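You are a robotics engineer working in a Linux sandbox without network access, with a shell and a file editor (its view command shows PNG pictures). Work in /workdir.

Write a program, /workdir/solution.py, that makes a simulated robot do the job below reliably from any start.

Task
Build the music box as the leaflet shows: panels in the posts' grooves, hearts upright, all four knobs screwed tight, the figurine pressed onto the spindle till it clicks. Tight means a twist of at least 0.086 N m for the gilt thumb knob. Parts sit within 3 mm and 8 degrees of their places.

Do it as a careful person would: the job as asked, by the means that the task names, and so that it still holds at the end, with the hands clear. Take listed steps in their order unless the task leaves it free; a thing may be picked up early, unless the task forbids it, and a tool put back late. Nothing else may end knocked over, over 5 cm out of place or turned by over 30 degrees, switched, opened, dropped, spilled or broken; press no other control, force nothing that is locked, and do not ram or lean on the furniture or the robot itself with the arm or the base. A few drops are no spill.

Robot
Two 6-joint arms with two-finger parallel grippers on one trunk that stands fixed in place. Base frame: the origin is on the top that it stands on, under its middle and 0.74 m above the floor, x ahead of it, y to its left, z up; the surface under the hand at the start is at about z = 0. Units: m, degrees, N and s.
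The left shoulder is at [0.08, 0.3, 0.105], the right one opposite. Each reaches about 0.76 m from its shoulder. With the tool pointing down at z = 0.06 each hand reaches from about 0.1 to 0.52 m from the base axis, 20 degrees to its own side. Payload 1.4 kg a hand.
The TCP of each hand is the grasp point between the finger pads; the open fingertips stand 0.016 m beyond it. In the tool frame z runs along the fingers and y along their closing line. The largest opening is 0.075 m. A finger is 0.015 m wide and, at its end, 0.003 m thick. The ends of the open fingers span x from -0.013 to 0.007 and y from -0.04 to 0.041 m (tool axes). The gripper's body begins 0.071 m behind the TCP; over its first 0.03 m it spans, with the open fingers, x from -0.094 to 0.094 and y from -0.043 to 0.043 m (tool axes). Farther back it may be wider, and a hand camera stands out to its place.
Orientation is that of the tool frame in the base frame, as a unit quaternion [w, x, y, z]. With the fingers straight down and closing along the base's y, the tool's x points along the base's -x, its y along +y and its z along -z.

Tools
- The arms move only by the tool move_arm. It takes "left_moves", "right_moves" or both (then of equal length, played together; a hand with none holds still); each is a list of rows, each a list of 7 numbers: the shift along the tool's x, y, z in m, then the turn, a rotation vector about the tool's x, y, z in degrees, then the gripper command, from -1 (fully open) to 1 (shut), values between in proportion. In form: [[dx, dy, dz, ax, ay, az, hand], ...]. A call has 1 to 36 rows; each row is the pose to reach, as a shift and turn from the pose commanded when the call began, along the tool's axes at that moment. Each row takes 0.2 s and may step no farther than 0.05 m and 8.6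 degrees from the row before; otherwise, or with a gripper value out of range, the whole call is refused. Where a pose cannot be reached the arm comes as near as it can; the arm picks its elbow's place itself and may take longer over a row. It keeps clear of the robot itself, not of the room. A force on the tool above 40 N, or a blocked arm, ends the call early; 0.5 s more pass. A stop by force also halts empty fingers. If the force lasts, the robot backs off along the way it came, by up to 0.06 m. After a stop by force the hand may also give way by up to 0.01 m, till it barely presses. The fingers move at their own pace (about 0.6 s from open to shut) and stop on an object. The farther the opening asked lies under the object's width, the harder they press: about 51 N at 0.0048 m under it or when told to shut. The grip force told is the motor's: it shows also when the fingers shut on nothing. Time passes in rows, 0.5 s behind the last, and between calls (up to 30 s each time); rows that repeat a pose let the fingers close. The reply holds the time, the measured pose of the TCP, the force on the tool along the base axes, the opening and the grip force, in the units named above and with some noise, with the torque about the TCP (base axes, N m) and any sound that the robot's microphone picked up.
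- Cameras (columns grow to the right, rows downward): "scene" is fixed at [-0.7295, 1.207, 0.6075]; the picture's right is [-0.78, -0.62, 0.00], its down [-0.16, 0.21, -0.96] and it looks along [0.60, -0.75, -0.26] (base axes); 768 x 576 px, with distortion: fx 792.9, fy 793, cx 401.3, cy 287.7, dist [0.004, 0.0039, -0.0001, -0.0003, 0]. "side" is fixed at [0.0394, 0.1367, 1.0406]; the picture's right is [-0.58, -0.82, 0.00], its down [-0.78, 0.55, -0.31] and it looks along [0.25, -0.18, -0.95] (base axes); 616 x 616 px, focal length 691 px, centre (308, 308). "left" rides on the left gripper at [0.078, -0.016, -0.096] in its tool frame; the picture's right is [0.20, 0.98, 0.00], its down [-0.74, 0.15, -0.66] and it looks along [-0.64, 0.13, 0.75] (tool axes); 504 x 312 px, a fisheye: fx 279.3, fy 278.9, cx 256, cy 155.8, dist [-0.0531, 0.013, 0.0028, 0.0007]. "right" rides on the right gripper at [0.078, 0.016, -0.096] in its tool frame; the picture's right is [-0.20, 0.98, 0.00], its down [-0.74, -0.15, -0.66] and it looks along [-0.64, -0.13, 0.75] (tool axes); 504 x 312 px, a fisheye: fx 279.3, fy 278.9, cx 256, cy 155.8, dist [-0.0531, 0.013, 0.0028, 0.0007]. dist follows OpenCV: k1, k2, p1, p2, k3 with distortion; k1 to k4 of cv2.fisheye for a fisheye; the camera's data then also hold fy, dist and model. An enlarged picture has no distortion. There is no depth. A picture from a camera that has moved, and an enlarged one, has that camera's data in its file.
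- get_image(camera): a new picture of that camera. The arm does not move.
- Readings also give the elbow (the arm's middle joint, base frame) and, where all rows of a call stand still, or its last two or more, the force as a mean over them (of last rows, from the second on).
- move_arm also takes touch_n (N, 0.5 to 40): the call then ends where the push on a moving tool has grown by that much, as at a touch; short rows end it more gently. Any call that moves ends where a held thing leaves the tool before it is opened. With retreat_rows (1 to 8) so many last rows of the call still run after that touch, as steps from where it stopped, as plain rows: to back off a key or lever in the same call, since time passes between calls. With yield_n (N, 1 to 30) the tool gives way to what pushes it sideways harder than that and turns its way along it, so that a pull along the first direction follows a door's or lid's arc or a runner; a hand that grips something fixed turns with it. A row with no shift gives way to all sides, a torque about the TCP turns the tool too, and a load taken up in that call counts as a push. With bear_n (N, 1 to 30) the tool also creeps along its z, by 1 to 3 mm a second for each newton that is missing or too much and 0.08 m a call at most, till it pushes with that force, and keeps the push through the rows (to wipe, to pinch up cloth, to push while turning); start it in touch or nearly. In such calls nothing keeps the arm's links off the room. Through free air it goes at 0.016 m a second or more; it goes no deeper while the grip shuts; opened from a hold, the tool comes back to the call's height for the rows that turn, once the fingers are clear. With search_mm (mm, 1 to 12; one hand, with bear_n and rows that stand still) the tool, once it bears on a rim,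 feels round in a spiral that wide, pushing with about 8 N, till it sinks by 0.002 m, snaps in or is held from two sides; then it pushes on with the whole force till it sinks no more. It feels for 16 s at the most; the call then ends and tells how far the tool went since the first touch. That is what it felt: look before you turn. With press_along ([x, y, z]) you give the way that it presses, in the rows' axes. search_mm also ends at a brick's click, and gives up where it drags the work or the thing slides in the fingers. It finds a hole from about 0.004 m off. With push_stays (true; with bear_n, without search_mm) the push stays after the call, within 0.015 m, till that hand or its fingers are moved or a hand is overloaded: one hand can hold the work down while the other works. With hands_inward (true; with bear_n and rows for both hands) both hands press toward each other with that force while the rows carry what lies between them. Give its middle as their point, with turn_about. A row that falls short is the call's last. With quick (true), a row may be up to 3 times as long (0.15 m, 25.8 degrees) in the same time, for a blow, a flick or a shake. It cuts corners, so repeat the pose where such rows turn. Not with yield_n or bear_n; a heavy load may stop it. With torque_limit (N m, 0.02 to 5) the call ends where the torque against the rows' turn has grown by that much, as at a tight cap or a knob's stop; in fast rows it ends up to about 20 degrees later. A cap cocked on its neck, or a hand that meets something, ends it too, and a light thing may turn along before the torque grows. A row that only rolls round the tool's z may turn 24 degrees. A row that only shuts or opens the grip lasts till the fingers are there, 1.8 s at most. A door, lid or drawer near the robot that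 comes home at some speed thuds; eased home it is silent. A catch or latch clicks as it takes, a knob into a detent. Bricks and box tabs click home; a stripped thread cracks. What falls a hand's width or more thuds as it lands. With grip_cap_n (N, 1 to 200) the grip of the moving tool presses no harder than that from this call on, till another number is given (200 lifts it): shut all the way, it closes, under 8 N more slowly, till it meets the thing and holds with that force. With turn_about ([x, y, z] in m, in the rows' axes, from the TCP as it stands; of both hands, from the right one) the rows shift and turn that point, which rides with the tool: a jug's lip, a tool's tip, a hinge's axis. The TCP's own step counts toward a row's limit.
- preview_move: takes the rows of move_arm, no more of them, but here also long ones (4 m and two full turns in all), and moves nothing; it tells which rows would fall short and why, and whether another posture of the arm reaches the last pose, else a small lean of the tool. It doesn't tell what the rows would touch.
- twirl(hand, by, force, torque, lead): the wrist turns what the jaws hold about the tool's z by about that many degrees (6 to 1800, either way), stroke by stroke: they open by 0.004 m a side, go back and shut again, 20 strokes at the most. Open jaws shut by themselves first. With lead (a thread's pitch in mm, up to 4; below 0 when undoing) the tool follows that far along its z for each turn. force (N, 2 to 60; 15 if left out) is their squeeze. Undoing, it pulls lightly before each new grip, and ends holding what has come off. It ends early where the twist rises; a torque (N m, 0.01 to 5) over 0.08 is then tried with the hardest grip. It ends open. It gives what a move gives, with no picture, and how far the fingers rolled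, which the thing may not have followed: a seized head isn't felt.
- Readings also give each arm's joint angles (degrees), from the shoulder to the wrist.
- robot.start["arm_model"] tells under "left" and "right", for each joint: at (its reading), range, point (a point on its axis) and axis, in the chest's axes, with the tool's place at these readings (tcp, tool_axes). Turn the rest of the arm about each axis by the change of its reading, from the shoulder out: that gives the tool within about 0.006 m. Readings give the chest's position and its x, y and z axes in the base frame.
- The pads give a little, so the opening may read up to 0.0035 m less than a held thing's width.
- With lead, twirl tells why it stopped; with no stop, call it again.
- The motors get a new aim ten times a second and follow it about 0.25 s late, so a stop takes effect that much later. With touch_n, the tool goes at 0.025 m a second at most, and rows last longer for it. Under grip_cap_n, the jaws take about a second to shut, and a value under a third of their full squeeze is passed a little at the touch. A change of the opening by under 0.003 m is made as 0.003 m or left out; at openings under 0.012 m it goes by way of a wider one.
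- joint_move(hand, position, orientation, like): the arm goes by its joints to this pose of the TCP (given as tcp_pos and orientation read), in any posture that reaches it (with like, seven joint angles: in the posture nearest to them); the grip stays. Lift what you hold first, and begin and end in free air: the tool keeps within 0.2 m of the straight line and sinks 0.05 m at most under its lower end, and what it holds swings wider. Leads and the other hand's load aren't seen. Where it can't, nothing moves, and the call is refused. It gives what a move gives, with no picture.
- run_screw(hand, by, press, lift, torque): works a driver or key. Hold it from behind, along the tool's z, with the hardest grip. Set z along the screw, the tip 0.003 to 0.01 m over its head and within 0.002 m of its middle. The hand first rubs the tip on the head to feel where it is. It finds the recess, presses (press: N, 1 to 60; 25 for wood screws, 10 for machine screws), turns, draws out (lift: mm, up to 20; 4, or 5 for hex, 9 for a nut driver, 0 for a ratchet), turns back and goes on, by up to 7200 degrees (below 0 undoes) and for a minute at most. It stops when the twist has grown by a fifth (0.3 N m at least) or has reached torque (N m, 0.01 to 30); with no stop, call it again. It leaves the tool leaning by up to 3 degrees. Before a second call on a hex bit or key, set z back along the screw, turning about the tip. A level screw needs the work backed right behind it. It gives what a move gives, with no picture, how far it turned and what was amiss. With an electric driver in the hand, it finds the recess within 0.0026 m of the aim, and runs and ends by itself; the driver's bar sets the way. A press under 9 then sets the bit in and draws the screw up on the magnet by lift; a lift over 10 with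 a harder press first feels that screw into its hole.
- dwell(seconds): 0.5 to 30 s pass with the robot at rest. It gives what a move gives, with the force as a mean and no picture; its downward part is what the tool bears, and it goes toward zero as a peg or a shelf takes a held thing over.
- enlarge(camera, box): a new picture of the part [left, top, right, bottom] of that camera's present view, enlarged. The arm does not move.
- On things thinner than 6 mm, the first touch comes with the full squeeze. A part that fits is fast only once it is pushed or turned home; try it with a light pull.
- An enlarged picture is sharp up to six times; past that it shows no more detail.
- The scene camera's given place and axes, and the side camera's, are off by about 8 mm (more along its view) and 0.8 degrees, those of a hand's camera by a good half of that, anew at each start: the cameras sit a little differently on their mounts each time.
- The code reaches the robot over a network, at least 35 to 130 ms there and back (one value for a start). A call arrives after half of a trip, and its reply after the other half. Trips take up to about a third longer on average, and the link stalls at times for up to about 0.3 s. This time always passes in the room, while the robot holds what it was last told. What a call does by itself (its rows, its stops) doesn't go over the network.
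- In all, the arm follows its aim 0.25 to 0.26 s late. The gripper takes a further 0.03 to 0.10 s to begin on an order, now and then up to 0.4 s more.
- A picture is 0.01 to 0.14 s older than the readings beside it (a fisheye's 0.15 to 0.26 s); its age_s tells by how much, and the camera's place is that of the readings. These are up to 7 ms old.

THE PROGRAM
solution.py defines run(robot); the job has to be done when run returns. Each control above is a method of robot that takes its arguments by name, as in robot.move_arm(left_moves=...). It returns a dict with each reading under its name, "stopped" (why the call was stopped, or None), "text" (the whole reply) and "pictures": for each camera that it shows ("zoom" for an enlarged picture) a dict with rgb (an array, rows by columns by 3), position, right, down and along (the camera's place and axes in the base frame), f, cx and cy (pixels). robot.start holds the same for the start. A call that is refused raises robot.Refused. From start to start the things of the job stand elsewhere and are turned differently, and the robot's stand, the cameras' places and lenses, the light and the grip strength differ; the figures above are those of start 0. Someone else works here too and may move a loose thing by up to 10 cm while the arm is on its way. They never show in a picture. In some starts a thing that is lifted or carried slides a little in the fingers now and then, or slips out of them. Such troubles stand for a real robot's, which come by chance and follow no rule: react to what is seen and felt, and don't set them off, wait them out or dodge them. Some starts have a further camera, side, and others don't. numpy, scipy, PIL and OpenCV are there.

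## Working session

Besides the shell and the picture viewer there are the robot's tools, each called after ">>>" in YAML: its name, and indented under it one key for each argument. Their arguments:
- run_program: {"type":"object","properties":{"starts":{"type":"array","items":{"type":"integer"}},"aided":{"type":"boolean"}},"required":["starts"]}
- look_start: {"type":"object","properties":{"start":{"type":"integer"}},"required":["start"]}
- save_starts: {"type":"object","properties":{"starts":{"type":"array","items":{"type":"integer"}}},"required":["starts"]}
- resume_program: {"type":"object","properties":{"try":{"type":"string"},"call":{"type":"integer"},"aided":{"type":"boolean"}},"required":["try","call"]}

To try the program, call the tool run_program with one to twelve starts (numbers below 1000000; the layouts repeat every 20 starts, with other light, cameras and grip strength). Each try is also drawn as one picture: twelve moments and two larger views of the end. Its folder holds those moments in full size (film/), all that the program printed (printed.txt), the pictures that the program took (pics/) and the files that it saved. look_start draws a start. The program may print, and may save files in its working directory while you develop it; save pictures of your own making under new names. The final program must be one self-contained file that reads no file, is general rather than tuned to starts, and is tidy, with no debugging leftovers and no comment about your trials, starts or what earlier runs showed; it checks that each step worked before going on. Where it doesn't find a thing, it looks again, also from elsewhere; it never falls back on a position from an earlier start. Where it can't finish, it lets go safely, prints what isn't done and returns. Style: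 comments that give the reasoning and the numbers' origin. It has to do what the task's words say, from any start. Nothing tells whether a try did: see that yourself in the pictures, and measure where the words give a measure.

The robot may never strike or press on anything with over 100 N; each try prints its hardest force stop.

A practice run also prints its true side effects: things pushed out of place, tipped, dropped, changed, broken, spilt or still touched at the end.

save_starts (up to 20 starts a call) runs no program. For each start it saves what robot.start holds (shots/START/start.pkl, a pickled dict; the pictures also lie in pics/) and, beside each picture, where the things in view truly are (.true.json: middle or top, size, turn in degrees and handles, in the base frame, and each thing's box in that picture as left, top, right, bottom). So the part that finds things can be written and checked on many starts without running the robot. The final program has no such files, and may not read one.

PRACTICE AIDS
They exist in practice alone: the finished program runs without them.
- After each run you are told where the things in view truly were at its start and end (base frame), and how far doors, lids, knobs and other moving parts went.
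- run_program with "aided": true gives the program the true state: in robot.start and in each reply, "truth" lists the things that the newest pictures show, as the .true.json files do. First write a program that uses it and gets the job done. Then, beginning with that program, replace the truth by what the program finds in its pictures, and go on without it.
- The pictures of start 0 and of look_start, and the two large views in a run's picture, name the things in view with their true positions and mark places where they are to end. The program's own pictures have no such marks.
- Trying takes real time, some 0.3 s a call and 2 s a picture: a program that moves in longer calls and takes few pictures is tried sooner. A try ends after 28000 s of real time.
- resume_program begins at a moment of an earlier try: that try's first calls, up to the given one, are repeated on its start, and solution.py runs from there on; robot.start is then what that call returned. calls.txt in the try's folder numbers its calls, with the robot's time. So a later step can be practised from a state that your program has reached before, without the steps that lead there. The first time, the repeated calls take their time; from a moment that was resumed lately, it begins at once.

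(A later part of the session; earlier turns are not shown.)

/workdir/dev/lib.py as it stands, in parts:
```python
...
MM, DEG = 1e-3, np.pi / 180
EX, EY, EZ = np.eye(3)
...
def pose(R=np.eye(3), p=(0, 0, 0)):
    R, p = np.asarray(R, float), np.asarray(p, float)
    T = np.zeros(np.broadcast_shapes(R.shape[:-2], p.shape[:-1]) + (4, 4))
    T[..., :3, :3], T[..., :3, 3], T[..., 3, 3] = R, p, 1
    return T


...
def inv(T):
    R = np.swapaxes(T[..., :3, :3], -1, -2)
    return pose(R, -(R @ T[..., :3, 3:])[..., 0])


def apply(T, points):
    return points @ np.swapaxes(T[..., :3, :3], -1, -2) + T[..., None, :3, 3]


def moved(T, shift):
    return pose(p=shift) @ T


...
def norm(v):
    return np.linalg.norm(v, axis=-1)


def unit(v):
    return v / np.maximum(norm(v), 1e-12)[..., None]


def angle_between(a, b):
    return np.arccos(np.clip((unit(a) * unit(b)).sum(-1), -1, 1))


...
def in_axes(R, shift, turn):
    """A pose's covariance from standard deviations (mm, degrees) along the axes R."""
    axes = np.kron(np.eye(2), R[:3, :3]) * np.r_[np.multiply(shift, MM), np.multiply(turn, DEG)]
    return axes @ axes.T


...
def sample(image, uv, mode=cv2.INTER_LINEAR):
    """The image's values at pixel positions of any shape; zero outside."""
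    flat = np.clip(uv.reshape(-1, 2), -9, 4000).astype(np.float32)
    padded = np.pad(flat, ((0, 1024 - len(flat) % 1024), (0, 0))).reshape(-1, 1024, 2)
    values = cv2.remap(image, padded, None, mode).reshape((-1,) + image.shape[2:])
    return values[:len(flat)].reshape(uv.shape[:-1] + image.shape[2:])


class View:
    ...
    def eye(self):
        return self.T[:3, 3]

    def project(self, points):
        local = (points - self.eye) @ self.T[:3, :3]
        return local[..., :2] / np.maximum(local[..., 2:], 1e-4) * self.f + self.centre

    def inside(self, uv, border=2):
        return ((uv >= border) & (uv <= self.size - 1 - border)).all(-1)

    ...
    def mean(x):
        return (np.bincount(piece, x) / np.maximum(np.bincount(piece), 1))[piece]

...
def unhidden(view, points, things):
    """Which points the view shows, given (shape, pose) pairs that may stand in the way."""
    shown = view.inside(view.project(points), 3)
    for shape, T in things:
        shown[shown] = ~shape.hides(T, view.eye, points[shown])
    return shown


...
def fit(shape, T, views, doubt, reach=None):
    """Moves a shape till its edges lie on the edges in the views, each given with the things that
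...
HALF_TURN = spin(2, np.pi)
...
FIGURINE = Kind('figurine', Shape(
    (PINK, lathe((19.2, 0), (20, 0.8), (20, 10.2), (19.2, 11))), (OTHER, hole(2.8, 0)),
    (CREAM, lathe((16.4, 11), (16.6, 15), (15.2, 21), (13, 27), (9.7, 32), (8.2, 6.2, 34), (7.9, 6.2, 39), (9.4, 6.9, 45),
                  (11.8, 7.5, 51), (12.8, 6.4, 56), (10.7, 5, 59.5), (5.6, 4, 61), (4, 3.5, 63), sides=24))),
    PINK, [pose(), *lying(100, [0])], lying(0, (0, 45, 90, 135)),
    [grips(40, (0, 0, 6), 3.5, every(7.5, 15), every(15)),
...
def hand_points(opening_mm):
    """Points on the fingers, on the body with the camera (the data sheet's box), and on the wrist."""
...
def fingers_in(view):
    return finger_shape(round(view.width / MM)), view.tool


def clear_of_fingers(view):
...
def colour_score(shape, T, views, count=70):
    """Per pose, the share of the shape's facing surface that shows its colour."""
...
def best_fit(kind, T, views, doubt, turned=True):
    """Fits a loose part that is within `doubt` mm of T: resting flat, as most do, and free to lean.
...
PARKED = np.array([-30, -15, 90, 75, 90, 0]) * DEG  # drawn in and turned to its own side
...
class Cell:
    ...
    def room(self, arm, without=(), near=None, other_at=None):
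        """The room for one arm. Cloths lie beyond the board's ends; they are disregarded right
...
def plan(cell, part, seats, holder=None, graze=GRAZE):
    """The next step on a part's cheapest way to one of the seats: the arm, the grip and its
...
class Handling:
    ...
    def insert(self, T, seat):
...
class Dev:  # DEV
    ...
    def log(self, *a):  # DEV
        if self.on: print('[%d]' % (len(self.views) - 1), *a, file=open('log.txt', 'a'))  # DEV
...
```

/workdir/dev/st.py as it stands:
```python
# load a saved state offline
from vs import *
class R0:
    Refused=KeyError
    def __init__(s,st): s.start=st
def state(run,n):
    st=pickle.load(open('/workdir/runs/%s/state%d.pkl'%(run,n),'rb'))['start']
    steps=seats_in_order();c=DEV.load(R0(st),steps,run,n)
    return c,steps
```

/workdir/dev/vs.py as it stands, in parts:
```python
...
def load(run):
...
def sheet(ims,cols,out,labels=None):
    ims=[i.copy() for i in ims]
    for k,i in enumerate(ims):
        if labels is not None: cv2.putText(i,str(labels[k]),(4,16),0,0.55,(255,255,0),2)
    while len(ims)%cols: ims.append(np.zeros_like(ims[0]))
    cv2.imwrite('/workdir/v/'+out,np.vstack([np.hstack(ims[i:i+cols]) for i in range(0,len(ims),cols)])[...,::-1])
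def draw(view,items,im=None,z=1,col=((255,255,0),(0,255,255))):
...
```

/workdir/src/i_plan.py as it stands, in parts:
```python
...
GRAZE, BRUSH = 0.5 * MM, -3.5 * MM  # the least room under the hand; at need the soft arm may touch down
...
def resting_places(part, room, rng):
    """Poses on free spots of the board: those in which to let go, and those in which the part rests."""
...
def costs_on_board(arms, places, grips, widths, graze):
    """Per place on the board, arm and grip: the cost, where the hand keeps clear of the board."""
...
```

```bash
cd /workdir; for s in 21 32 38 37 56 27; do echo == $s; grep "tighten\|last\|HEARD\|skirt" runs/032_start$s/log.txt | sed 's/stopped in row [0-9]* (\(right\|left\) hand)//; s/; the commanded.*one//' | cut -c1-120 | awk '{printf "%s | ", $0} END {print ""}' | sed 's/the torque against the turn//g' | cut -c1-900; done
```

```text
== 21
[100] tighten 3.9699989591534566 : the torque grew by the amount asked [0.01, 0.06, -0.25] | [100] last [0.08, -0.03, 0.28] 31.9 | [106] tighten 5.310924502472453 : the torque grew by the amount asked [0.01, 0.09, -0.26] | [106] last [0.1, -0.03, 0.21] 30.5 | [112] tighten 8.353843767125808 : the torque grew by the amount asked [0.03, 0.0, -0.31] | [112] last [0.03, -0.06, 0.29] 31.9 | [120] tighten 8.663967752290645 : the torque grew by the amount asked [0.04, 0.01, -0.31] | [120] last [0.03, -0.08, 0.25] 29.0 | [144] HEARD ['heard: snap'] | 
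== 32
[93] tighten 8.42793137050832 : the torque grew by the amount asked [0.03, 0.08, -0.29] | [93] last [0.09, 0.01, 0.23] 33.4 | [99] tighten 9.189785261189979 : the torque grew by the amount asked [0.05, 0.06, -0.15] | [99] last [0.07, -0.05, 0.29] 33.9 | [105] tighten 3.8985330646910126 : the torque grew by the amount asked [-0.02, 0.06, -0.25] | [105] last [0.09, 0.03, 0.31] 33.2 | [111] tighten 5.21517222743504 : the torque grew by the amount asked [0.02, 0.0, -0.31] | [111] last [0.03, -0.11, 0.22] 33.2 | [119] HEARD ['heard: snap'] | 
== 38
[82] tighten 7.467499242869632 : the torque grew by the amount asked [0.02, 0.13, -0.3] | [82] last [0.08, -0.03, 0.22] 33.4 | [88] tighten 4.560381951017027 : the torque grew by the amount asked [-0.08, 0.04, -0.24] | [88] last [0.09, -0.02, 0.28] 34.9 | [94] tighten 7.026680973083762 : the torque grew by the amount asked [0.17, 0.0, -0.27] | [94] last [-0.06, -0.09, 0.22] 34.2 | [105] tighten 5.072641443657258 : the torque grew by the amount asked [0.02, 0.04, -0.3] | [105] last [0.04, -0.08, 0.25] 33.2 | [127] HEARD ['heard: snap'] | 
== 37
[86] tighten 5.589991658935059 : the torque grew by the amount asked [0.01, 0.1, -0.19] | [86] last [0.0, -0.06, 0.24] 31.0 | [92] tighten 8.014468946607822 : the torque grew by the amount asked [0.0, 0.04, -0.28] | [92] last [0.06, -0.05, 0.19] 32.2 | [98] tighten 5.283987288034605 : the torque grew by the amount asked [0.03, 0.02, -0.26] | [98] last [0.06, -0.02, 0.19] 31.2 | [104] tighten 8.2738352467867 : the torque grew by the amount asked [-0.01, 0.09, -0.28] | [104] last [0.07, -0.03, 0.17] 32.4 | [140] HEARD ['heard: snap'] | 
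== 56
[96] tighten 3.7692589063723294 : the torque grew by the amount asked [-0.02, -0.01, -0.24] | [96] last [0.05, -0.03, 0.23] 29.7 | [102] tighten 5.71203473829454 : the torque grew by the amount asked [-0.01, 0.12, -0.22] | [102] last [0.11, -0.04, 0.2] 29.8 | [108] tighten 5.679007240688178 : the torque grew by the amount asked [-0.01, 0.12, -0.27] | [108] last [0.05, 0.0, 0.27] 30.5 | [114] tighten 5.56330877642226 : the torque grew by the amount asked [0.04, 0.02, -0.22] | [114] last [0.07, -0.05, 0.26] 31.1 | [128] HEARD ['heard: snap'] | 
== 27
[94] tighten 8.135166482597652 : the torque grew by the amount asked [0.01, 0.08, -0.22] | [94] last [0.09, -0.06, 0.17] 31.0 | [100] tighten 9.337262087455137 : the torque grew by the amount asked [0.0, 0.13, -0.25] | [100] last [0.07, -0.03, 0.23] 31.3 | [106] tighten 6.614966201376083 : the torque grew by the amount asked [0.03, 0.12, -0.28] | [106] last [0.1, -0.07, 0.21] 31.4 | [112] tighten 6.322536071833671 : the torque grew by the amount asked [-0.01, 0.08, -0.28] | [112] last [0.08, -0.05, 0.24] 31.2 | [123] HEARD ['heard: snap'] | 
```

```bash
cd /workdir; for s in 21 38 37; do echo == $s; awk '/plan figurine/{f=1} f' runs/032_start$s/log.txt | grep -v "settled\|state\|plinth" | cut -c1-120; done
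```

```text
== 21
[121] == plan figurine right 10.4 regrip lean 1 > 0 t=1601
[122] spot figurine 0.54 [-0.2  0.1  0.1  1.7  0.4 -0.4]
[122] closed 38.6 of 40.0 50.9
[123] feel 0.53 [-0.3 -0.4  0.2 -0.4  0.3 -1.7]
[123] == plan figurine right 10.4 regrip lean 0 > 1 t=1619
[124] feel 0.53 [0.  0.  0.1 0.  0.  0.1]
[124] == plan figurine right 6.4 regrip lean 40 > 44 t=1632
[125] spot figurine 0.47 [ 0.7  0.5 -0.3  0.4  0.8 -0.1]
[125] closed 38.6 of 40.0 50.4
[126] wide 0.36
[126] feel 0.44 [-0.4 -0.   0.7 -0.3  0.3 -0.3]
[126] == plan figurine right 5.6 regrip lean 40 > 44 t=1651
[127] feel 0.45 [ 0.2  0.1  0.2 -0.   0.2 -0.2]
[127] == plan figurine left 0.6 seat lean 15 > 15 t=1670
[128] spot figurine 0.28 [-1.7 -3.8  0.3  0.3 -0.1 -5.3]
[128] !! trouble Lost('the figurine is not seen where it was')
[130] found figurine 0.41 [ -95.  -164.5   49.5]
[134]   closely 0.41
[134] == plan figurine left 0.6 seat lean 15 > 15 t=1706
[135] spot figurine 0.29 [ 0.1  0.1  0.1  0.  -0.1 -0.5]
[135] closed 38.6 of 40.0 50.9
[136] wide 0.29
[136] feel 0.38 [ 0.   0.  -0.3  0.4  0.4 -1.8]
[137] wide 0.33
[137] feel 0.40 [ 0.   0.   0.2  0.   0.3 -0.1]
[137] == plan figurine left 0.8 seat lean 15 > 15 t=1746
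[138] spot figurine 0.34 [-0.2 -0.   0.1 -0.   0.1 -1.1]
[138] closed 38.6 of 40.0 50.9
[139] wide 0.29
[139] feel 0.37 [-0.2  0.1 -0.1 -0.1  0.3 -0.8]
[140] wide 0.27
[140] feel 0.35 [ 0.1  0.  -0.1 -0.1  0.2 -0. ]
[140] == plan figurine left 0.7 seat lean 15 > 15 t=1780
[141] spot figurine 0.33 [-1.5  0.4  0.  -0.1 -0.1  0.7]
[141] closed 38.3 of 40.0 51.0
[142] wide 0.29
[142] feel 0.38 [-0.1  0.   0.3  0.1  0.2 -1.1]
[142] == plan figurine left 0.6 seat lean 15 > 15 t=1789
[143] wide 0.32
[143] feel 0.39 [0.  0.  0.2 0.  0.5 0. ]
[144] engage: sank 5.9 off [-0.4  0.2 -0.5 -0.4  0.1] [-3.   2.9  1.4]
[144] HEARD ['heard: snap']
[144] press 5 left -0.3 [ 3.  -2.9 11.5] [-0.2 -0.4  0.3 -0.7 -0.5  0. ]
[145] seen 0.30 [-0.1 -0.   0.9  0.1  0.3 -1.1]
== 38
[106] == plan figurine right 11.0 regrip lean 7 > 0 t=1571
[107] spot figurine 0.48 [ -0.2   0.4  -2.4 -22.3   4.8  -7.4]
[107] == plan figurine right 11.2 regrip lean 9 > 15 t=1580
[108] spot figurine 0.46 [ 0.  -0.5  0.2  1.6 -0.4  0.7]
[108] closed 38.2 of 40.0 60.0
[109] feel 0.50 [ 0.5  0.3  0.2 -0.6  0.1 -0.9]
[110] feel 0.51 [-0.6 -0.1  0.8  0.   0.2  0.3]
[110] == plan figurine right 7.0 regrip lean 40 > 44 t=1607
[111] spot figurine 0.21 [-0.5  7.6 -0.5  0.4  0.2  4.2]
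[111] !! trouble Lost('the figurine is not seen where it was')
[113] found figurine 0.42 [  -3.7 -446.    13.6]
[117]   closely 0.46
[117] == plan figurine right 11.1 regrip lean 16 > 0 t=1638
[118] spot figurine 0.43 [ 0.1  0.1 -0.2  0.3  0.2 -0.1]
[118] closed 38.6 of 40.0 59.9
[119] feel 0.49 [-0.2  0.2 -0.2  0.1 -0.6  0.2]
[119] == plan figurine right 10.1 regrip lean 16 > 0 t=1655
[120] wide 0.40
[120] feel 0.48 [-0.   0.   0.2 -0.   0.2  0.1]
[120] == plan figurine right 6.1 regrip lean 40 > 44 t=1671
[121] spot figurine 0.52 [ 4.  -4.5  1.8  4.9 -1.4 -3.7]
[121] closed 38.6 of 40.0 60.1
[122] feel 0.49 [-0.3  0.5  0.  -0.7  1.2  0.3]
[122] == plan figurine right 5.3 regrip lean 45 > 45 t=1691
[123] wide 0.23
[123] feel 0.32 [-0.5 -0.1  0.4 -0.   0.1  0. ]
[123] == plan figurine left 0.3 seat lean 15 > 15 t=1709
[124] spot figurine 0.37 [-2.5 -0.5  0.2 -0.1 -0.   1. ]
[124] closed 38.6 of 40.0 60.0
[125] wide 0.30
[125] feel 0.38 [-0.2  0.3  0.3 -0.2  0.2 -0.4]
[125] == plan figurine left 0.2 seat lean 15 > 15 t=1728
[126] wide 0.36
[126] feel 0.43 [ 0.1  0.   0.1 -0.   0.6  0. ]
[127] engage: sank 3.3 off [ 0.5 -0.4 -0.3 -0.3  0.1] [-0.3  0.8  1.4]
[127] press 5 left -0.3 [ 0.5 -0.3  7.2] [ 1.1 -1.2  0.3 -0.8 -0.8  0.1]
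[127] HEARD ['heard: snap']
[127] press 9 left -1.9 [ 2.1 -2.1 14. ] [ 1.1 -1.2  1.9 -0.8 -0.8  0.1]
[128] seen 0.25 [-0.   0.8  0.6  0.7  0.7 -2.4]
[130] seen 0.22 [ 0.   1.2 -2.   0.2  0.3  1. ]
[130] !! trouble Lost('the figurine is not seen in its place')
[134] find_in 0.35 [-0.4  0.2 95.3]
[136] found figurine 0.41 [ -0.2   0.2 127.3]
[140]   closely 0.41
[140] == plan figurine left 0.2 seat lean 15 > 15 t=1786
[140] closed 38.6 of 40.0 59.6
[141] wide 0.40
[141] feel 0.47 [ 0.9  0.2  0.6  0.6  0.4 -0.7]
[142] seen 0.34 [ 0.   1.   0.4  1.1  0.4 -2.6]
== 37
[105] == plan figurine right 11.2 regrip lean 4 > 21 t=1413
[106] spot figurine 0.48 [ 0.3 -1.5 -0.6  1.  -0.8 -1. ]
[106] closed 38.8 of 40.0 52.9
[107] feel 0.54 [-0.   0.5 -0.2  0.7  0.3  1.2]
[107] == plan figurine right 10.3 regrip lean 5 > 22 t=1429
[108] feel 0.66 [ 0.1  0.  -0.1 -0.  -0.4  0.2]
[108] == plan figurine left 6.1 regrip lean 40 > 44 t=1445
[109] spot figurine 0.07 [ -0.7   5.   -1.3   1.1  -2.2 -11.9]
[109] !! trouble Lost('the figurine is not seen where it was')
[111] found figurine 0.56 [-74.3 143.2  31.9]
[111] == plan figurine left 6.4 regrip lean 47 > 44 t=1465
[112] spot figurine 0.55 [-0.3 -0.1 -0.8  3.4  0.9 -1.2]
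[112] closed 38.8 of 40.0 53.0
[113] feel 0.57 [ 0.5  0.1 -0.2  0.2  1.1  1. ]
[113] == plan figurine left 5.3 regrip lean 45 > 45 t=1482
[114] wide 0.24
[114] feel 0.30 [-5.6  0.7  5.  -0.2 -4.7  0.1]
[114] !! trouble Trouble('the figurine has shifted in the fingers')
[115] feel 0.47 [ 1.1 -0.1 -0.6  0.  -0.7 -0.2]
[115] == plan figurine left 6.1 regrip lean 40 > 44 t=1507
[116] spot figurine 0.39 [ 1.8  0.7  0.4  4.5 10.1 -2.3]
[116] closed 38.5 of 40.0 53.4
[117] wide 0.26
[117] feel 0.34 [-0.2  0.  -0.8 -1.5 -1.5 -0. ]
[117] == plan figurine left 10.8 regrip lean 46 > 39 t=1529
[118] wide 0.25
[118] feel 0.34 [-0.   0.   0.2 -0.2  0.   0.2]
[118] == plan figurine right 6.1 regrip lean 40 > 44 t=1546
[119] spot figurine 0.31 [-3.   2.6  0.4  7.9 -5.5  4.3]
[119] !! trouble Lost('the figurine is not seen where it was')
[121] found figurine 0.56 [ 33.5 176.2  31.6]
[121] == plan figurine left 6.4 regrip lean 47 > 44 t=1569
[122] spot figurine 0.31 [ 0.1 -0.2 -0.4  0.5  0.  -0.1]
[122] closed 38.8 of 40.0 52.5
[123] wide 0.24
[123] feel 0.33 [ 0.8  0.1  0.3 -1.6  0.4  0.6]
[123] == plan figurine left 5.3 regrip lean 47 > 44 t=1584
[124] wide 0.44
[124] feel 0.52 [-0.  -0.  -0.1 -0.1 -0.   0.1]
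[124] == plan figurine right 0.3 seat lean 15 > 15 t=1601
[125] spot figurine 0.30 [ 1.9  1.4 -0.3 -0.2  0.4 -2.8]
[125] closed 38.5 of 40.0 52.6
[126] wide 0.26
[126] feel 0.35 [ 0.4  0.4 -0.6 -0.4 -0.1 -0.2]
[127] wide 0.41
[127] feel 0.49 [ 0.1 -0.   0.4  0.2  0.1 -0. ]
[127] == plan figurine right 0.3 seat lean 15 > 15 t=1634
[128] spot figurine 0.43 [-2.4  0.3 -0.4 -0.4 -0.  -1.8]
[128] closed 38.5 of 40.0 52.6
[129] wide 0.44
[129] feel 0.52 [-0.1  0.4 -0.6  0.3 -0.2 -0.3]
[130] wide 0.44
[130] feel 0.52 [ 0.1 -0.  -0.   0.  -0.1 -0. ]
[130] == plan figurine right 0.3 seat lean 15 > 15 t=1665
[131] spot figurine 0.44 [ 0.3 -0.3 -0.3  0.2 -0.1 -0.8]
[131] closed 38.5 of 40.0 53.3
[132] wide 0.40
[132] feel 0.48 [ 0.1  0.4 -0.5 -0.2 -0.3 -0.7]
[133] feel 0.47 [ 0.  0. -0.  0. -0.  0.]
[133] == plan figurine right 0.3 seat lean 15 > 15 t=1688
[134] spot figurine 0.46 [-2.6  0.5 -0.2 -0.1 -0.1  1.7]
[134] closed 38.5 of 40.0 52.3
[135] wide 0.42
[135] feel 0.50 [ 0.5  0.5 -0.5 -0.2 -0.1 -0.1]
[136] wide 0.25
[136] feel 0.33 [ 0.1 -0.1  0.   0.1  0.4 -0.2]
[136] == plan figurine right 0.3 seat lean 15 > 15 t=1714
[137] spot figurine 0.29 [ 0.2  0.2 -0.3  0.2  0.2 -1. ]
[137] closed 38.5 of 40.0 53.5
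[138] wide 0.27
[138] feel 0.35 [-0.1  0.4 -0.1 -0.1 -0.3 -1.1]
[138] == plan figurine right 0.2 seat lean 15 > 15 t=1724
[139] wide 0.26
[139] feel 0.35 [ 0.1  0.  -0.2 -0.  -0.2  0.1]
[140] engage: sank 5.4 off [-0.4 -0.2  0.7 -0.5 -0.9] [-1.5 -2.   0.9]
[140] press 5 left 1.2 [ 3.3  2.  10.3] [ 0.2  0.2 -1.2  0.8 -0.7 -0.8]
[140] HEARD ['heard: snap']
[140] press 9 left 0.1 [ 1.5  0.5 13. ] [ 0.4  0.6 -0.1  0.7 -0.4 -0.8]
[141] seen 0.24 [-0.1  0.7  0.2  0.2  0.7 -0.5]
[143] seen 0.35 [-0.2  0.8  0.8 -0.   0.3 -1.9]
```

```bash
cd /workdir; grep -n "state\|\[13[4-7]\]" runs/032_start21/log.txt | tail -22 | cut -c1-140; cd dev; cat > /tmp/d1.py <<'EOF'
import sys;sys.path.insert(0,'/workdir/dev')
from st import *
import glob,lib
run='032_start21'
n=sorted(int(f.split('state')[-1][:-4]) for f in glob.glob('/workdir/runs/%s/state*.pkl'%run))[-3]
c,steps=state(run,n);print(n)
part=[p for p in c.parts if p.kind is FIGURINE][0]
L=load(run);m=L.meta[136];arm=c.arms[1];T=m['held'][0][1]
print(m['hand'],T[:3,3]/MM, T[:3,2])
part.T=T;arm.held=(part,inv(T)@m['tool']);arm.gripped=.0386;arm.link=m['link']
G=arm.held[1];print(G[:3,3]/MM, angle_between(G[:3,2],-EZ)/DEG, apply(G,hand_points(43))[:,2].min()/MM)
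for dz in (0,-.3,-.6,-1):
  arm.held=(part,moved(G,dz*MM*EZ))
  try: print(dz,plan(c,part,steps[-1],arm)[-1])
  except Trouble as e: print(dz,e)
EOF
python3 /tmp/d1.py
```

```text
239:[90] state 360
258:[95] state 387
291:[101] state 469
326:[107] state 566
360:[113] state 669
403:[121] state 775
412:[124] state 792
422:[127] state 809
427:[134]   closely 0.41
428:[134] state 825
429:[134] == plan figurine left 0.6 seat lean 15 > 15 t=1706
430:[135] spot figurine 0.29 [ 0.1  0.1  0.1  0.  -0.1 -0.5]
431:[135] settled after 1 [ 0.3 -0.8 -0.2  0.2  0.1 -0.2]
432:[135] settled after 1 [ 0.6 -0.8  1.  -0.3 -0.1  0.1]
433:[135] closed 38.6 of 40.0 50.9
434:[136] wide 0.29
435:[136] feel 0.38 [ 0.   0.  -0.3  0.4  0.4 -1.8]
436:[137] wide 0.33
437:[137] feel 0.40 [ 0.   0.   0.2  0.   0.3 -0.1]
438:[137] state 841
439:[137] == plan figurine left 0.8 seat lean 15 > 15 t=1746
448:[140] state 859
825
left [ -94.1 -163.8   18. ] [-0. -0.  1.]
[-3.  -3.  17.1] 14.699338078303846 0.008470467588006514
0 None
-0.3 no grip on the figurine leads to its place
-0.6 no grip on the figurine leads to its place
-1 no grip on the figurine leads to its place
```

```bash
cd /workdir; grep -n "graze" src/i_plan.py; cat >> /tmp/d1.py <<'EOF'
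arm.held=(part,moved(G,-.3*MM*EZ))
places,rests=resting_places(part,c.room(arm,[part],part.middle,PARKED),c.rng)
print(places.shape)
cost=costs_on_board(c.arms,places,arm.held[1][None],[.0386],BRUSH);print(np.isfinite(cost).sum((0,2)))
cost=costs_on_board(c.arms,places,FIGURINE.grips,FIGURINE.widths,BRUSH);print(np.isfinite(cost).sum((0,2)))
for k in range(5):
  try: print(plan(c,part,steps[-1],arm,BRUSH)[-1])
  except Trouble as e: print(e)
EOF
python3 /tmp/d1.py | tail -8
```

```text
49:def crowding(cost, place, grips, openings, room, wary, graze):
54:        cost[mine] += np.where(room.clearance(apply(T, points), CLOSE).min(1, initial=1) < graze, np.inf, 0)
88:def costs_on_board(arms, places, grips, widths, graze):
92:        low = [(apply(G, hand_points(round(w / MM))) @ rest[:3]).min() + rest[3] < MAT_Z + graze
98:def plan(cell, part, seats, holder=None, graze=GRAZE):
113:            crowding(cost[a], place, grips, widths + 2 * JAW_GAP[in_box or graze < 0], rooms[a], wary[a], GRAZE if in_box else graze)
143:        cost = costs_on_board(arms, places, grips, widths, graze)
144:        again = costs_on_board(arms, rests, grips, widths, graze) if abs(places - rests).max() > 0 else cost.copy()
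170:                    crowding(costs[p, c], T, grips, widths + 2 * JAW_GAP[False], rooms[c], wary[c], graze)
172:        if graze == GRAZE:
(576, 4, 4)
[209 161]
[23496 15960]
no grip on the figurine leads to its place
no grip on the figurine leads to its place
no grip on the figurine leads to its place
no grip on the figurine leads to its place
no grip on the figurine leads to its place
```

```bash
cd /workdir/dev; cat > /tmp/d2.py <<'EOF'
import sys;sys.path.insert(0,'/workdir/dev')
from st import *
import glob,re
out=[];lab=[]
def laststate(run,view):
    n=None
    for l in open('/workdir/runs/%s/log.txt'%run):
        m=re.match(r'\[(\d+)\] state (\d+)',l)
        if m and int(m[1])<view: n=int(m[2])
    return n
for run,ks in (('032_start21',(128,135,136,145)),('032_start38',(123,124,128,130)),('032_start37',(114,116,122,141))):
    L=load(run)
    for k in ks:
        c,steps=state(run,laststate(run,k));part=[p for p in c.parts if p.kind is FIGURINE][0];v=L[k]
        T=v.m['held'][0][1] if v.m['held'] else part.T
        if k in (145,141) or (run[-2:]=='38' and k>=128): T=c.plinth@steps[-1][0].poses[0]
        vs=[(v,[fingers_in(v)])]
        T,e=fit(FIGURINE.shape,T,vs,in_axes(np.eye(3),(2,2,1),(2,2,6)),5*MM)
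        col=colour_score(FIGURINE.shape,T,[(v,[(FIGURINE.shape,T),fingers_in(v)])],200)
        out.append(draw(v,[(FIGURINE.shape,T)]));lab.append('%d e%.2f c%.2f'%(k,e,col))
sheet(out,4,'a.png',lab)
EOF
python3 /tmp/d2.py
```

```text
(no output)
```

View /workdir/v/a.png

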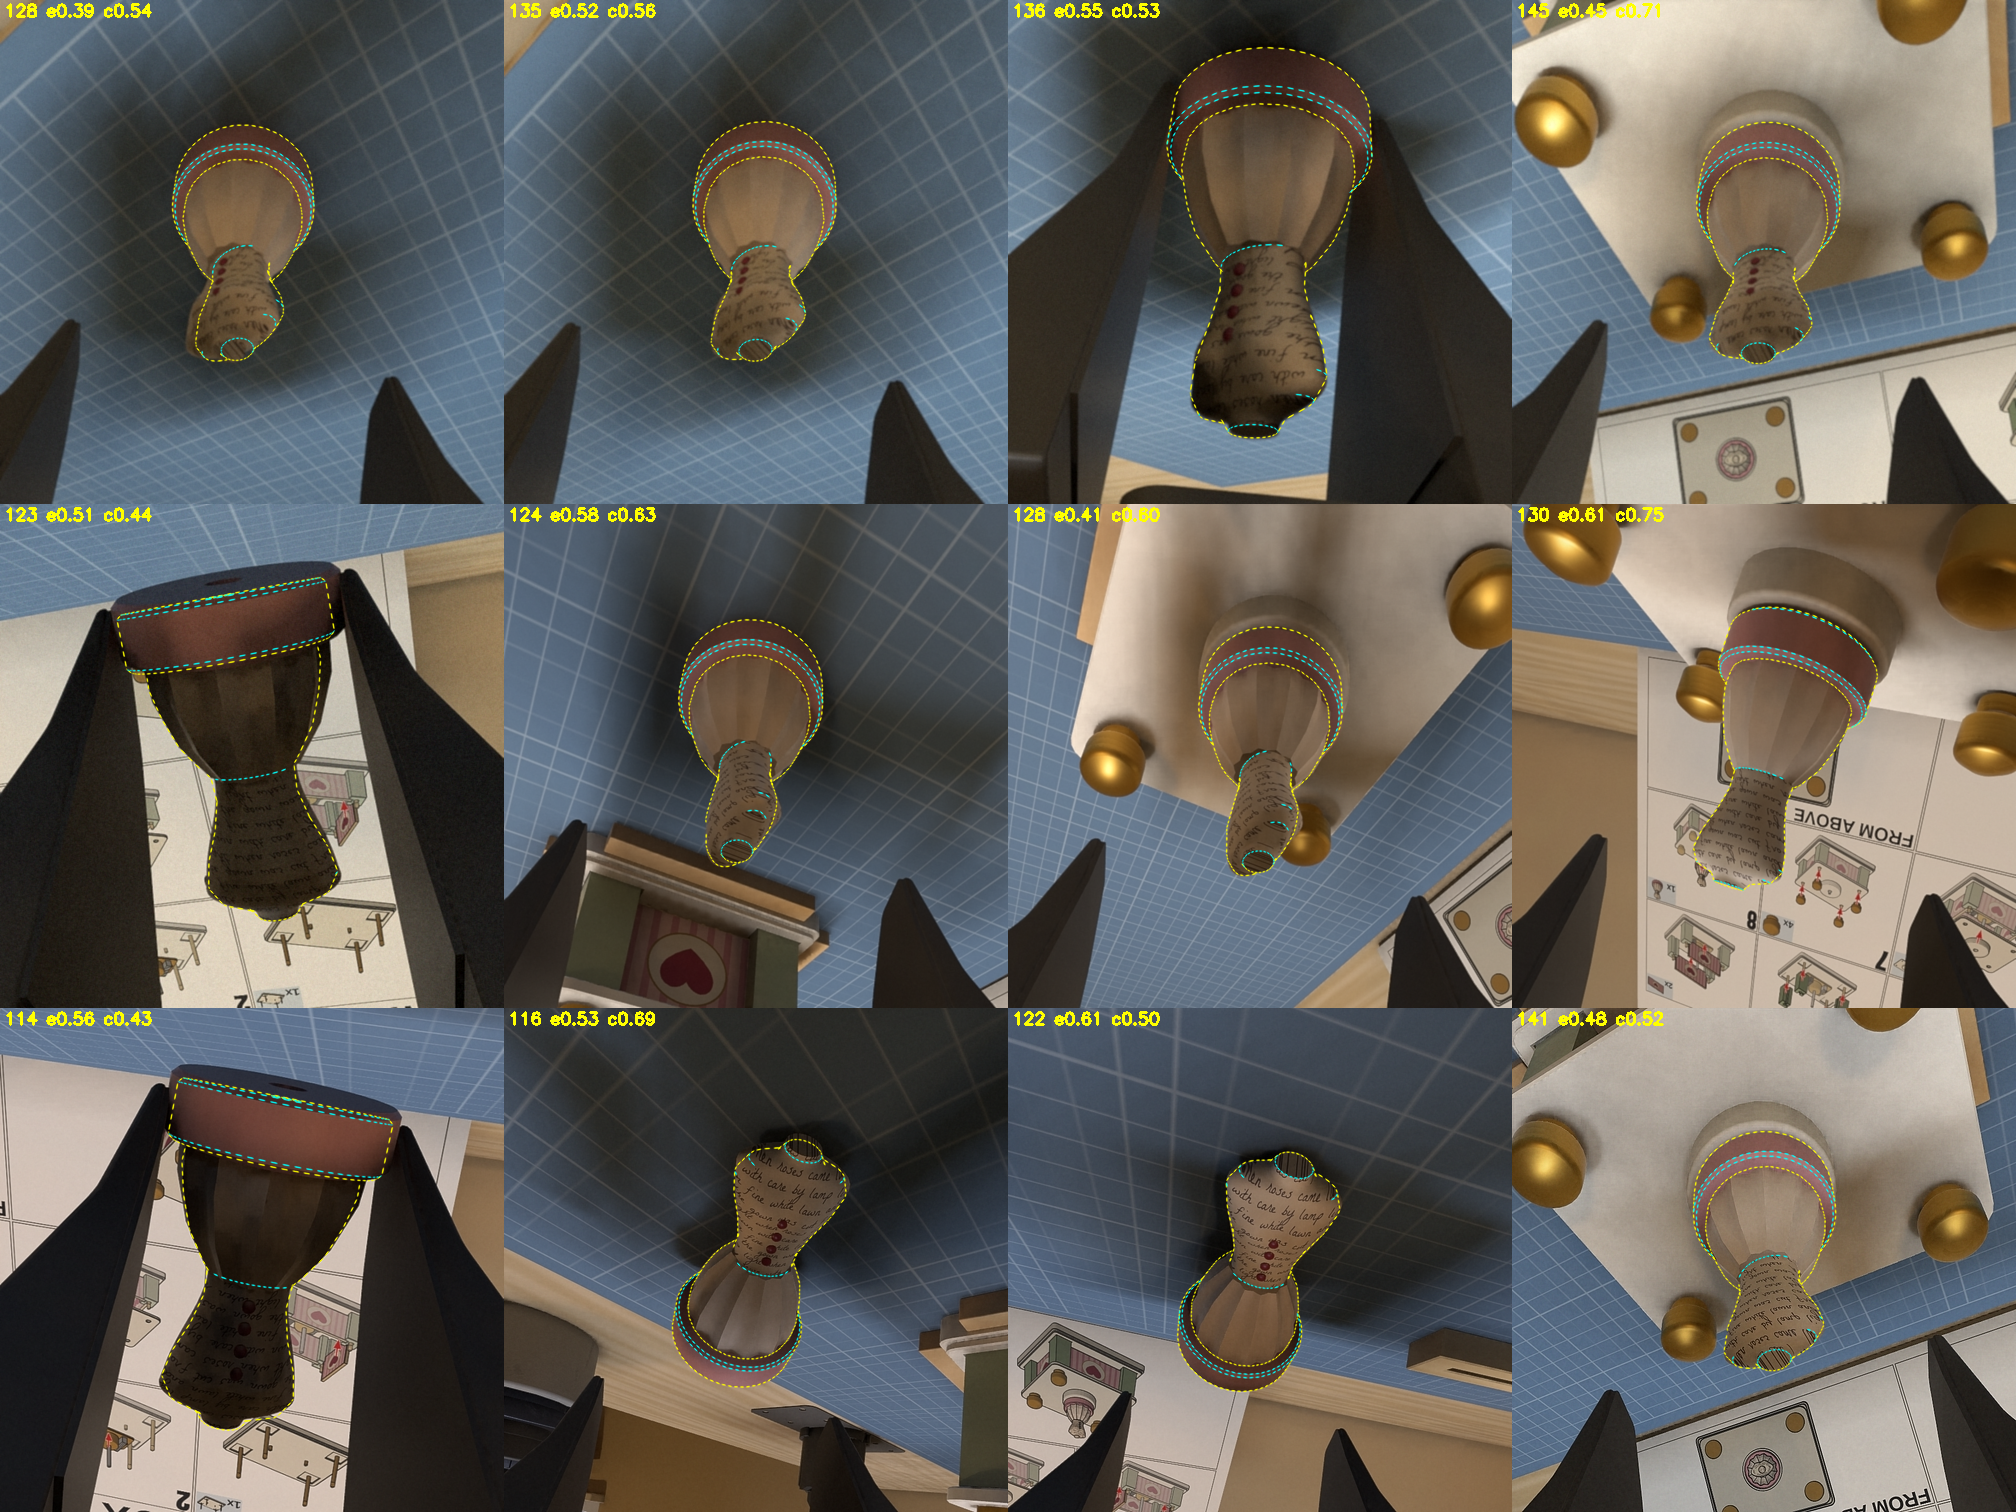

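```bash
cd /workdir/dev; cat > /tmp/d3.py <<'EOF'
import sys;sys.path.insert(0,'/workdir/dev')
from vs import *
import glob
# rectify the leaflet from the closest views
s,c=np.sin(60*DEG),np.cos(60*DEG)
res=0.25*MM
u,w=np.meshgrid(np.arange(0.21,-0.21,-res),np.arange(0.297,0,-res))
P=np.stack([0.18+w*c,u,0.006+w*s],-1)
best=np.zeros(u.shape);img=np.zeros(u.shape+(3,),np.uint8)
n=np.array([-s,0,c])
for run in ('032_start38','032_start37','032_start21','032_start27'):
    L=load(run)
    for k in range(len(L)):
        m=L.meta[k]
        if m['T'][0,2]<0.3 or not m['located']: continue
        v=L[k];uv=v.project(P[::8,::8]);
        if v.inside(uv).mean()<.02: continue
        uv=v.project(P);d=v.eye-P;q=v.f/norm(d)*(unit(d)@n)*v.inside(uv)
        px=sample(v.rgb,uv)
        ok=cv2.blur((px.min(-1)>110).astype(np.float32),(151,151))*sample(clear_of_fingers(v),uv)
        q=q*(ok>.55)*(1 if not m['held'] else .5)
        b=q>best;img[b]=px[b];best[b]=q[b]
cv2.imwrite('/workdir/v/a.png',img[...,::-1])
EOF
timeout 500 python3 /tmp/d3.py; ls /workdir/v | head -40; ls /workdir/runs | head -12
```

```text
a.png
b.png
c.png
d.png
m.png
s5.png
002_start0
003_start0
004_start0
004_start1
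005_start0
005_start20
006_start0
007_start0
008_start0
009_start1
009_start10
009_start12
```

View /workdir/v/a.png

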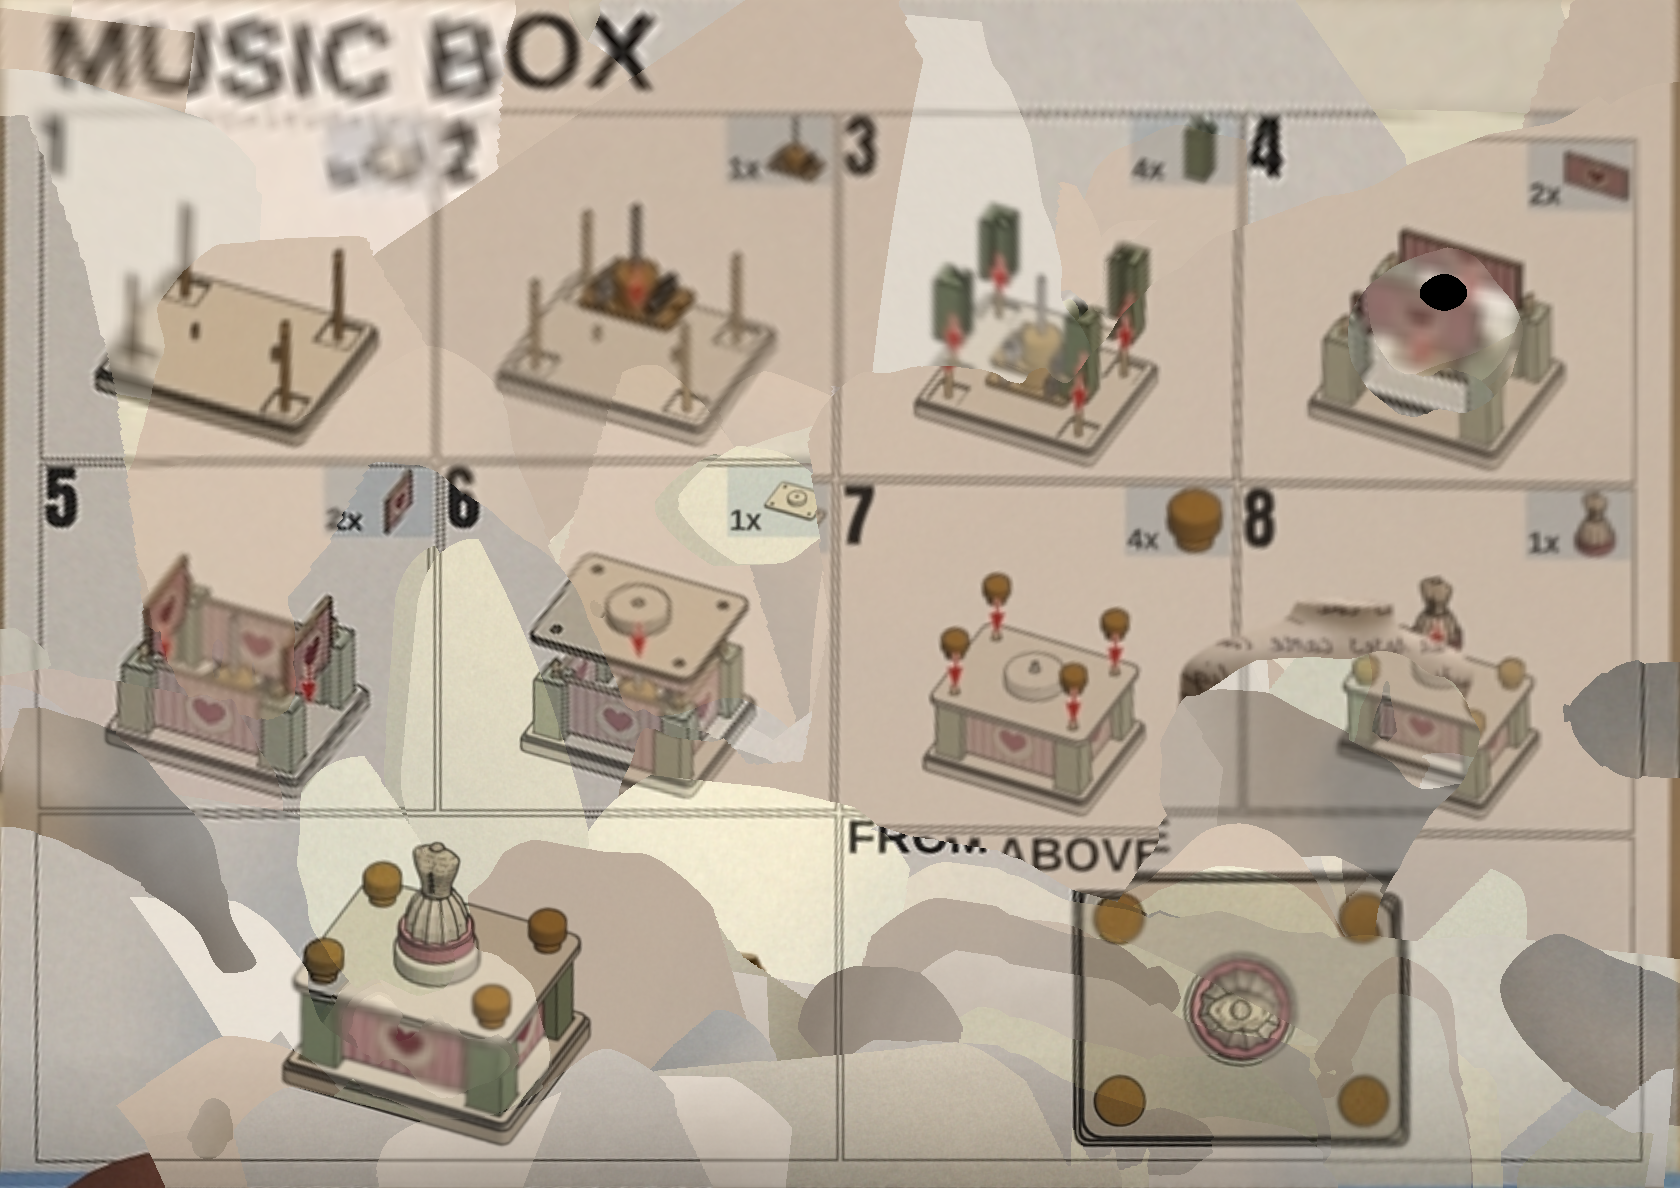

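```bash
cd /workdir/dev; cat > /tmp/d4.py <<'EOF'
import sys;sys.path.insert(0,'/workdir/dev')
from st import *
import glob,re
def laststate(run,view):
    n=None
    for l in open('/workdir/runs/%s/log.txt'%run):
        m=re.match(r'\[(\d+)\] state (\d+)',l)
        if m and int(m[1])<view: n=int(m[2])
    return n
data=[]
for run in sys.argv[2:]:
    L=load(run);ks=[];on=False
    for l in open('/workdir/runs/%s/log.txt'%run):
        on=on or 'plan figurine' in l
        m=re.match(r'\[(\d+)\] (spot|feel)',l)
        if on and m: ks.append(int(m[1]))
    for k in ks:
        c,steps=state(run,laststate(run,k));part=[p for p in c.parts if p.kind is FIGURINE][0];v=L[k]
        T=v.m['held'][0][1] if v.m['held'] else part.T
        vs=[(v,[fingers_in(v)])]
        s,T=best_fit(FIGURINE,T,vs,2.5,turned=False)
        data.append((run,k,s,T))
pickle.dump(data,open(sys.argv[1],'wb'))
EOF
export OPENBLAS_NUM_THREADS=1
python3 /tmp/d4.py /tmp/fa.pkl 032_start21 032_start38 032_start37 032_start27 027_start24 & python3 /tmp/d4.py /tmp/fb.pkl 032_start32 032_start56 030_start45 030_start46 030_start50 026_start0; wait
cat > /tmp/d5.py <<'EOF'
import sys;sys.path.insert(0,'/workdir/dev')
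from vs import *
data=pickle.load(open('/tmp/fa.pkl','rb'))+pickle.load(open('/tmp/fb.pkl','rb'));print(len(data))
z=np.arange(56,30,-.2);a=np.arange(-90,91,1.5)*DEG
rx=np.interp(z,(32,34,39,45,51,56),(9.7,8.2,7.9,9.4,11.8,12.8));ry=np.interp(z,(32,34,39,45,51,56),(9.7,6.2,6.2,6.9,7.5,6.4))
P=np.stack(np.broadcast_arrays(rx[:,None]*np.sin(a),ry[:,None]*np.cos(a),z[:,None]),-1)*MM
ims=[];lab=[];Ls={}
for run,k,s,T in data[::2]:
    v=Ls.setdefault(run,None) or load(run);Ls[run]=v;v=v[k]
    c=unit(v.eye-apply(T,np.array([[0,0,.042]]))[0])@T[:3,1]
    if c<0: T=T@HALF_TURN
    im=sample(v.rgb,v.project(apply(T,P))).astype(float);ims.append(np.uint8(np.clip(im/np.median(im)*150,0,255)));lab.append('%.2f'%abs(c))
sheet(ims,13,'a.png',lab)
EOF
python3 /tmp/d5.py
```

```text
126
```

View /workdir/v/a.png

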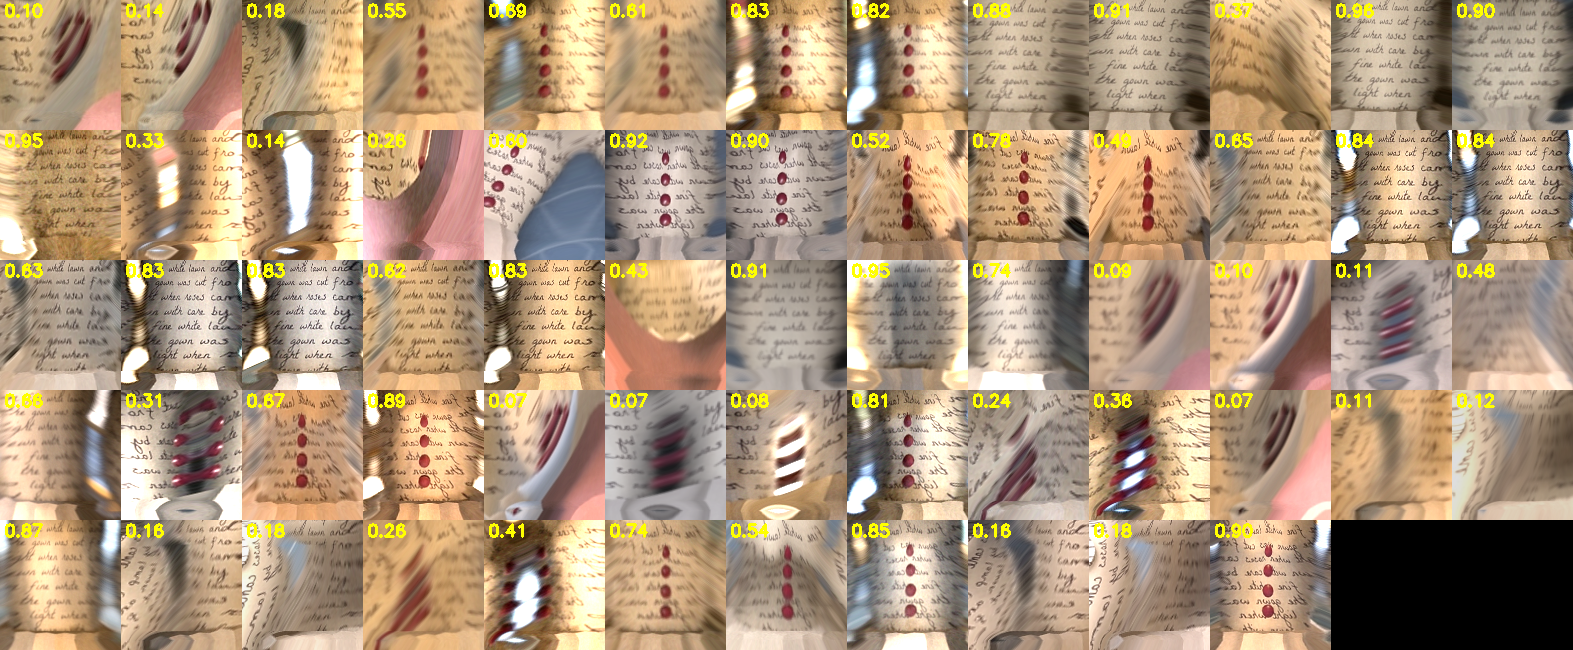

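```bash
cd /workdir/dev; cat > /tmp/d6.py <<'EOF'
import sys;sys.path.insert(0,'/workdir/dev')
from vs import *
data=pickle.load(open('/tmp/fa.pkl','rb'))+pickle.load(open('/tmp/fb.pkl','rb'))
z=np.arange(37,50.6,.5)
front=np.stack(np.broadcast_arrays(np.c_[np.arange(-5,5.1,.5)],np.interp(z,(39,51),(6.3,7.6)),z),-1)*MM
Ls={};rows=[]
for run,k,s,T in data:
    v=Ls.setdefault(run,None) or load(run);Ls[run]=v;v=v[k]
    for turn in (pose(),HALF_TURN):
        P=apply(T@turn,front);c=unit(v.eye-P.mean((0,1)))@(T@turn)[:3,1]
        if c<0.15: continue
        shown=unhidden(v,P,[fingers_in(v)]).mean()
        sh2=unhidden(v,apply(T@turn,front+(0,1.5*MM,0)),[(FIGURINE.shape,T),fingers_in(v)])[6:15].mean()
        r,g,b=np.moveaxis(np.log(sample(v.soft,v.project(P))+4),-1,0)
        red=(r-g).mean(1);red=red-np.median(red)
        rows.append((c,red[4:-4].max(),sh2,s,run[-2:],k))
rows.sort()
print(' '.join('%.2f:%.2f%s'%(c,r,'' if sh>.9 and s>.25 else '?') for c,r,sh,s,*_ in rows))
EOF
python3 /tmp/d6.py
```

```text
0.19:0.06 0.20:0.14 0.21:0.07? 0.22:0.17 0.22:0.28 0.22:0.09? 0.27:0.37 0.27:0.19 0.28:0.01 0.28:0.22? 0.29:0.20 0.30:0.40 0.31:0.42 0.33:0.03? 0.36:0.44 0.36:0.33 0.40:0.01? 0.40:0.01? 0.44:0.69? 0.44:0.74 0.45:0.01 0.48:0.75 0.48:0.00 0.49:0.73 0.50:0.02 0.50:0.65 0.51:0.59 0.51:0.35 0.53:0.34 0.56:0.01 0.57:0.05? 0.58:0.40 0.59:0.38 0.59:0.43 0.59:0.00 0.60:0.01 0.60:0.02 0.63:0.01 0.63:0.06 0.64:0.02 0.64:0.40 0.64:0.41 0.64:0.51 0.64:0.02 0.65:0.46 0.67:0.46 0.67:0.43 0.70:0.44 0.70:0.38 0.71:0.01 0.72:0.01 0.72:0.37 0.75:0.37 0.76:0.42 0.80:0.42 0.80:0.45 0.80:0.01 0.80:0.00 0.80:0.38 0.81:0.37 0.81:0.01 0.81:0.42 0.81:0.02 0.82:0.01 0.82:0.02 0.82:0.01 0.82:0.43 0.82:0.00 0.82:0.01 0.82:0.02 0.84:0.31 0.86:0.02 0.87:0.44 0.87:0.00 0.87:0.00 0.88:0.43 0.88:0.37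 0.89:0.00 0.89:0.40 0.89:0.00 0.89:0.42 0.90:0.00 0.90:0.00 0.90:0.43 0.91:0.39 0.91:0.00 0.93:0.01 0.93:0.35 0.94:0.00 0.94:0.01 0.95:0.01? 0.95:0.32? 0.96:0.00 0.96:0.04 0.97:0.01
```

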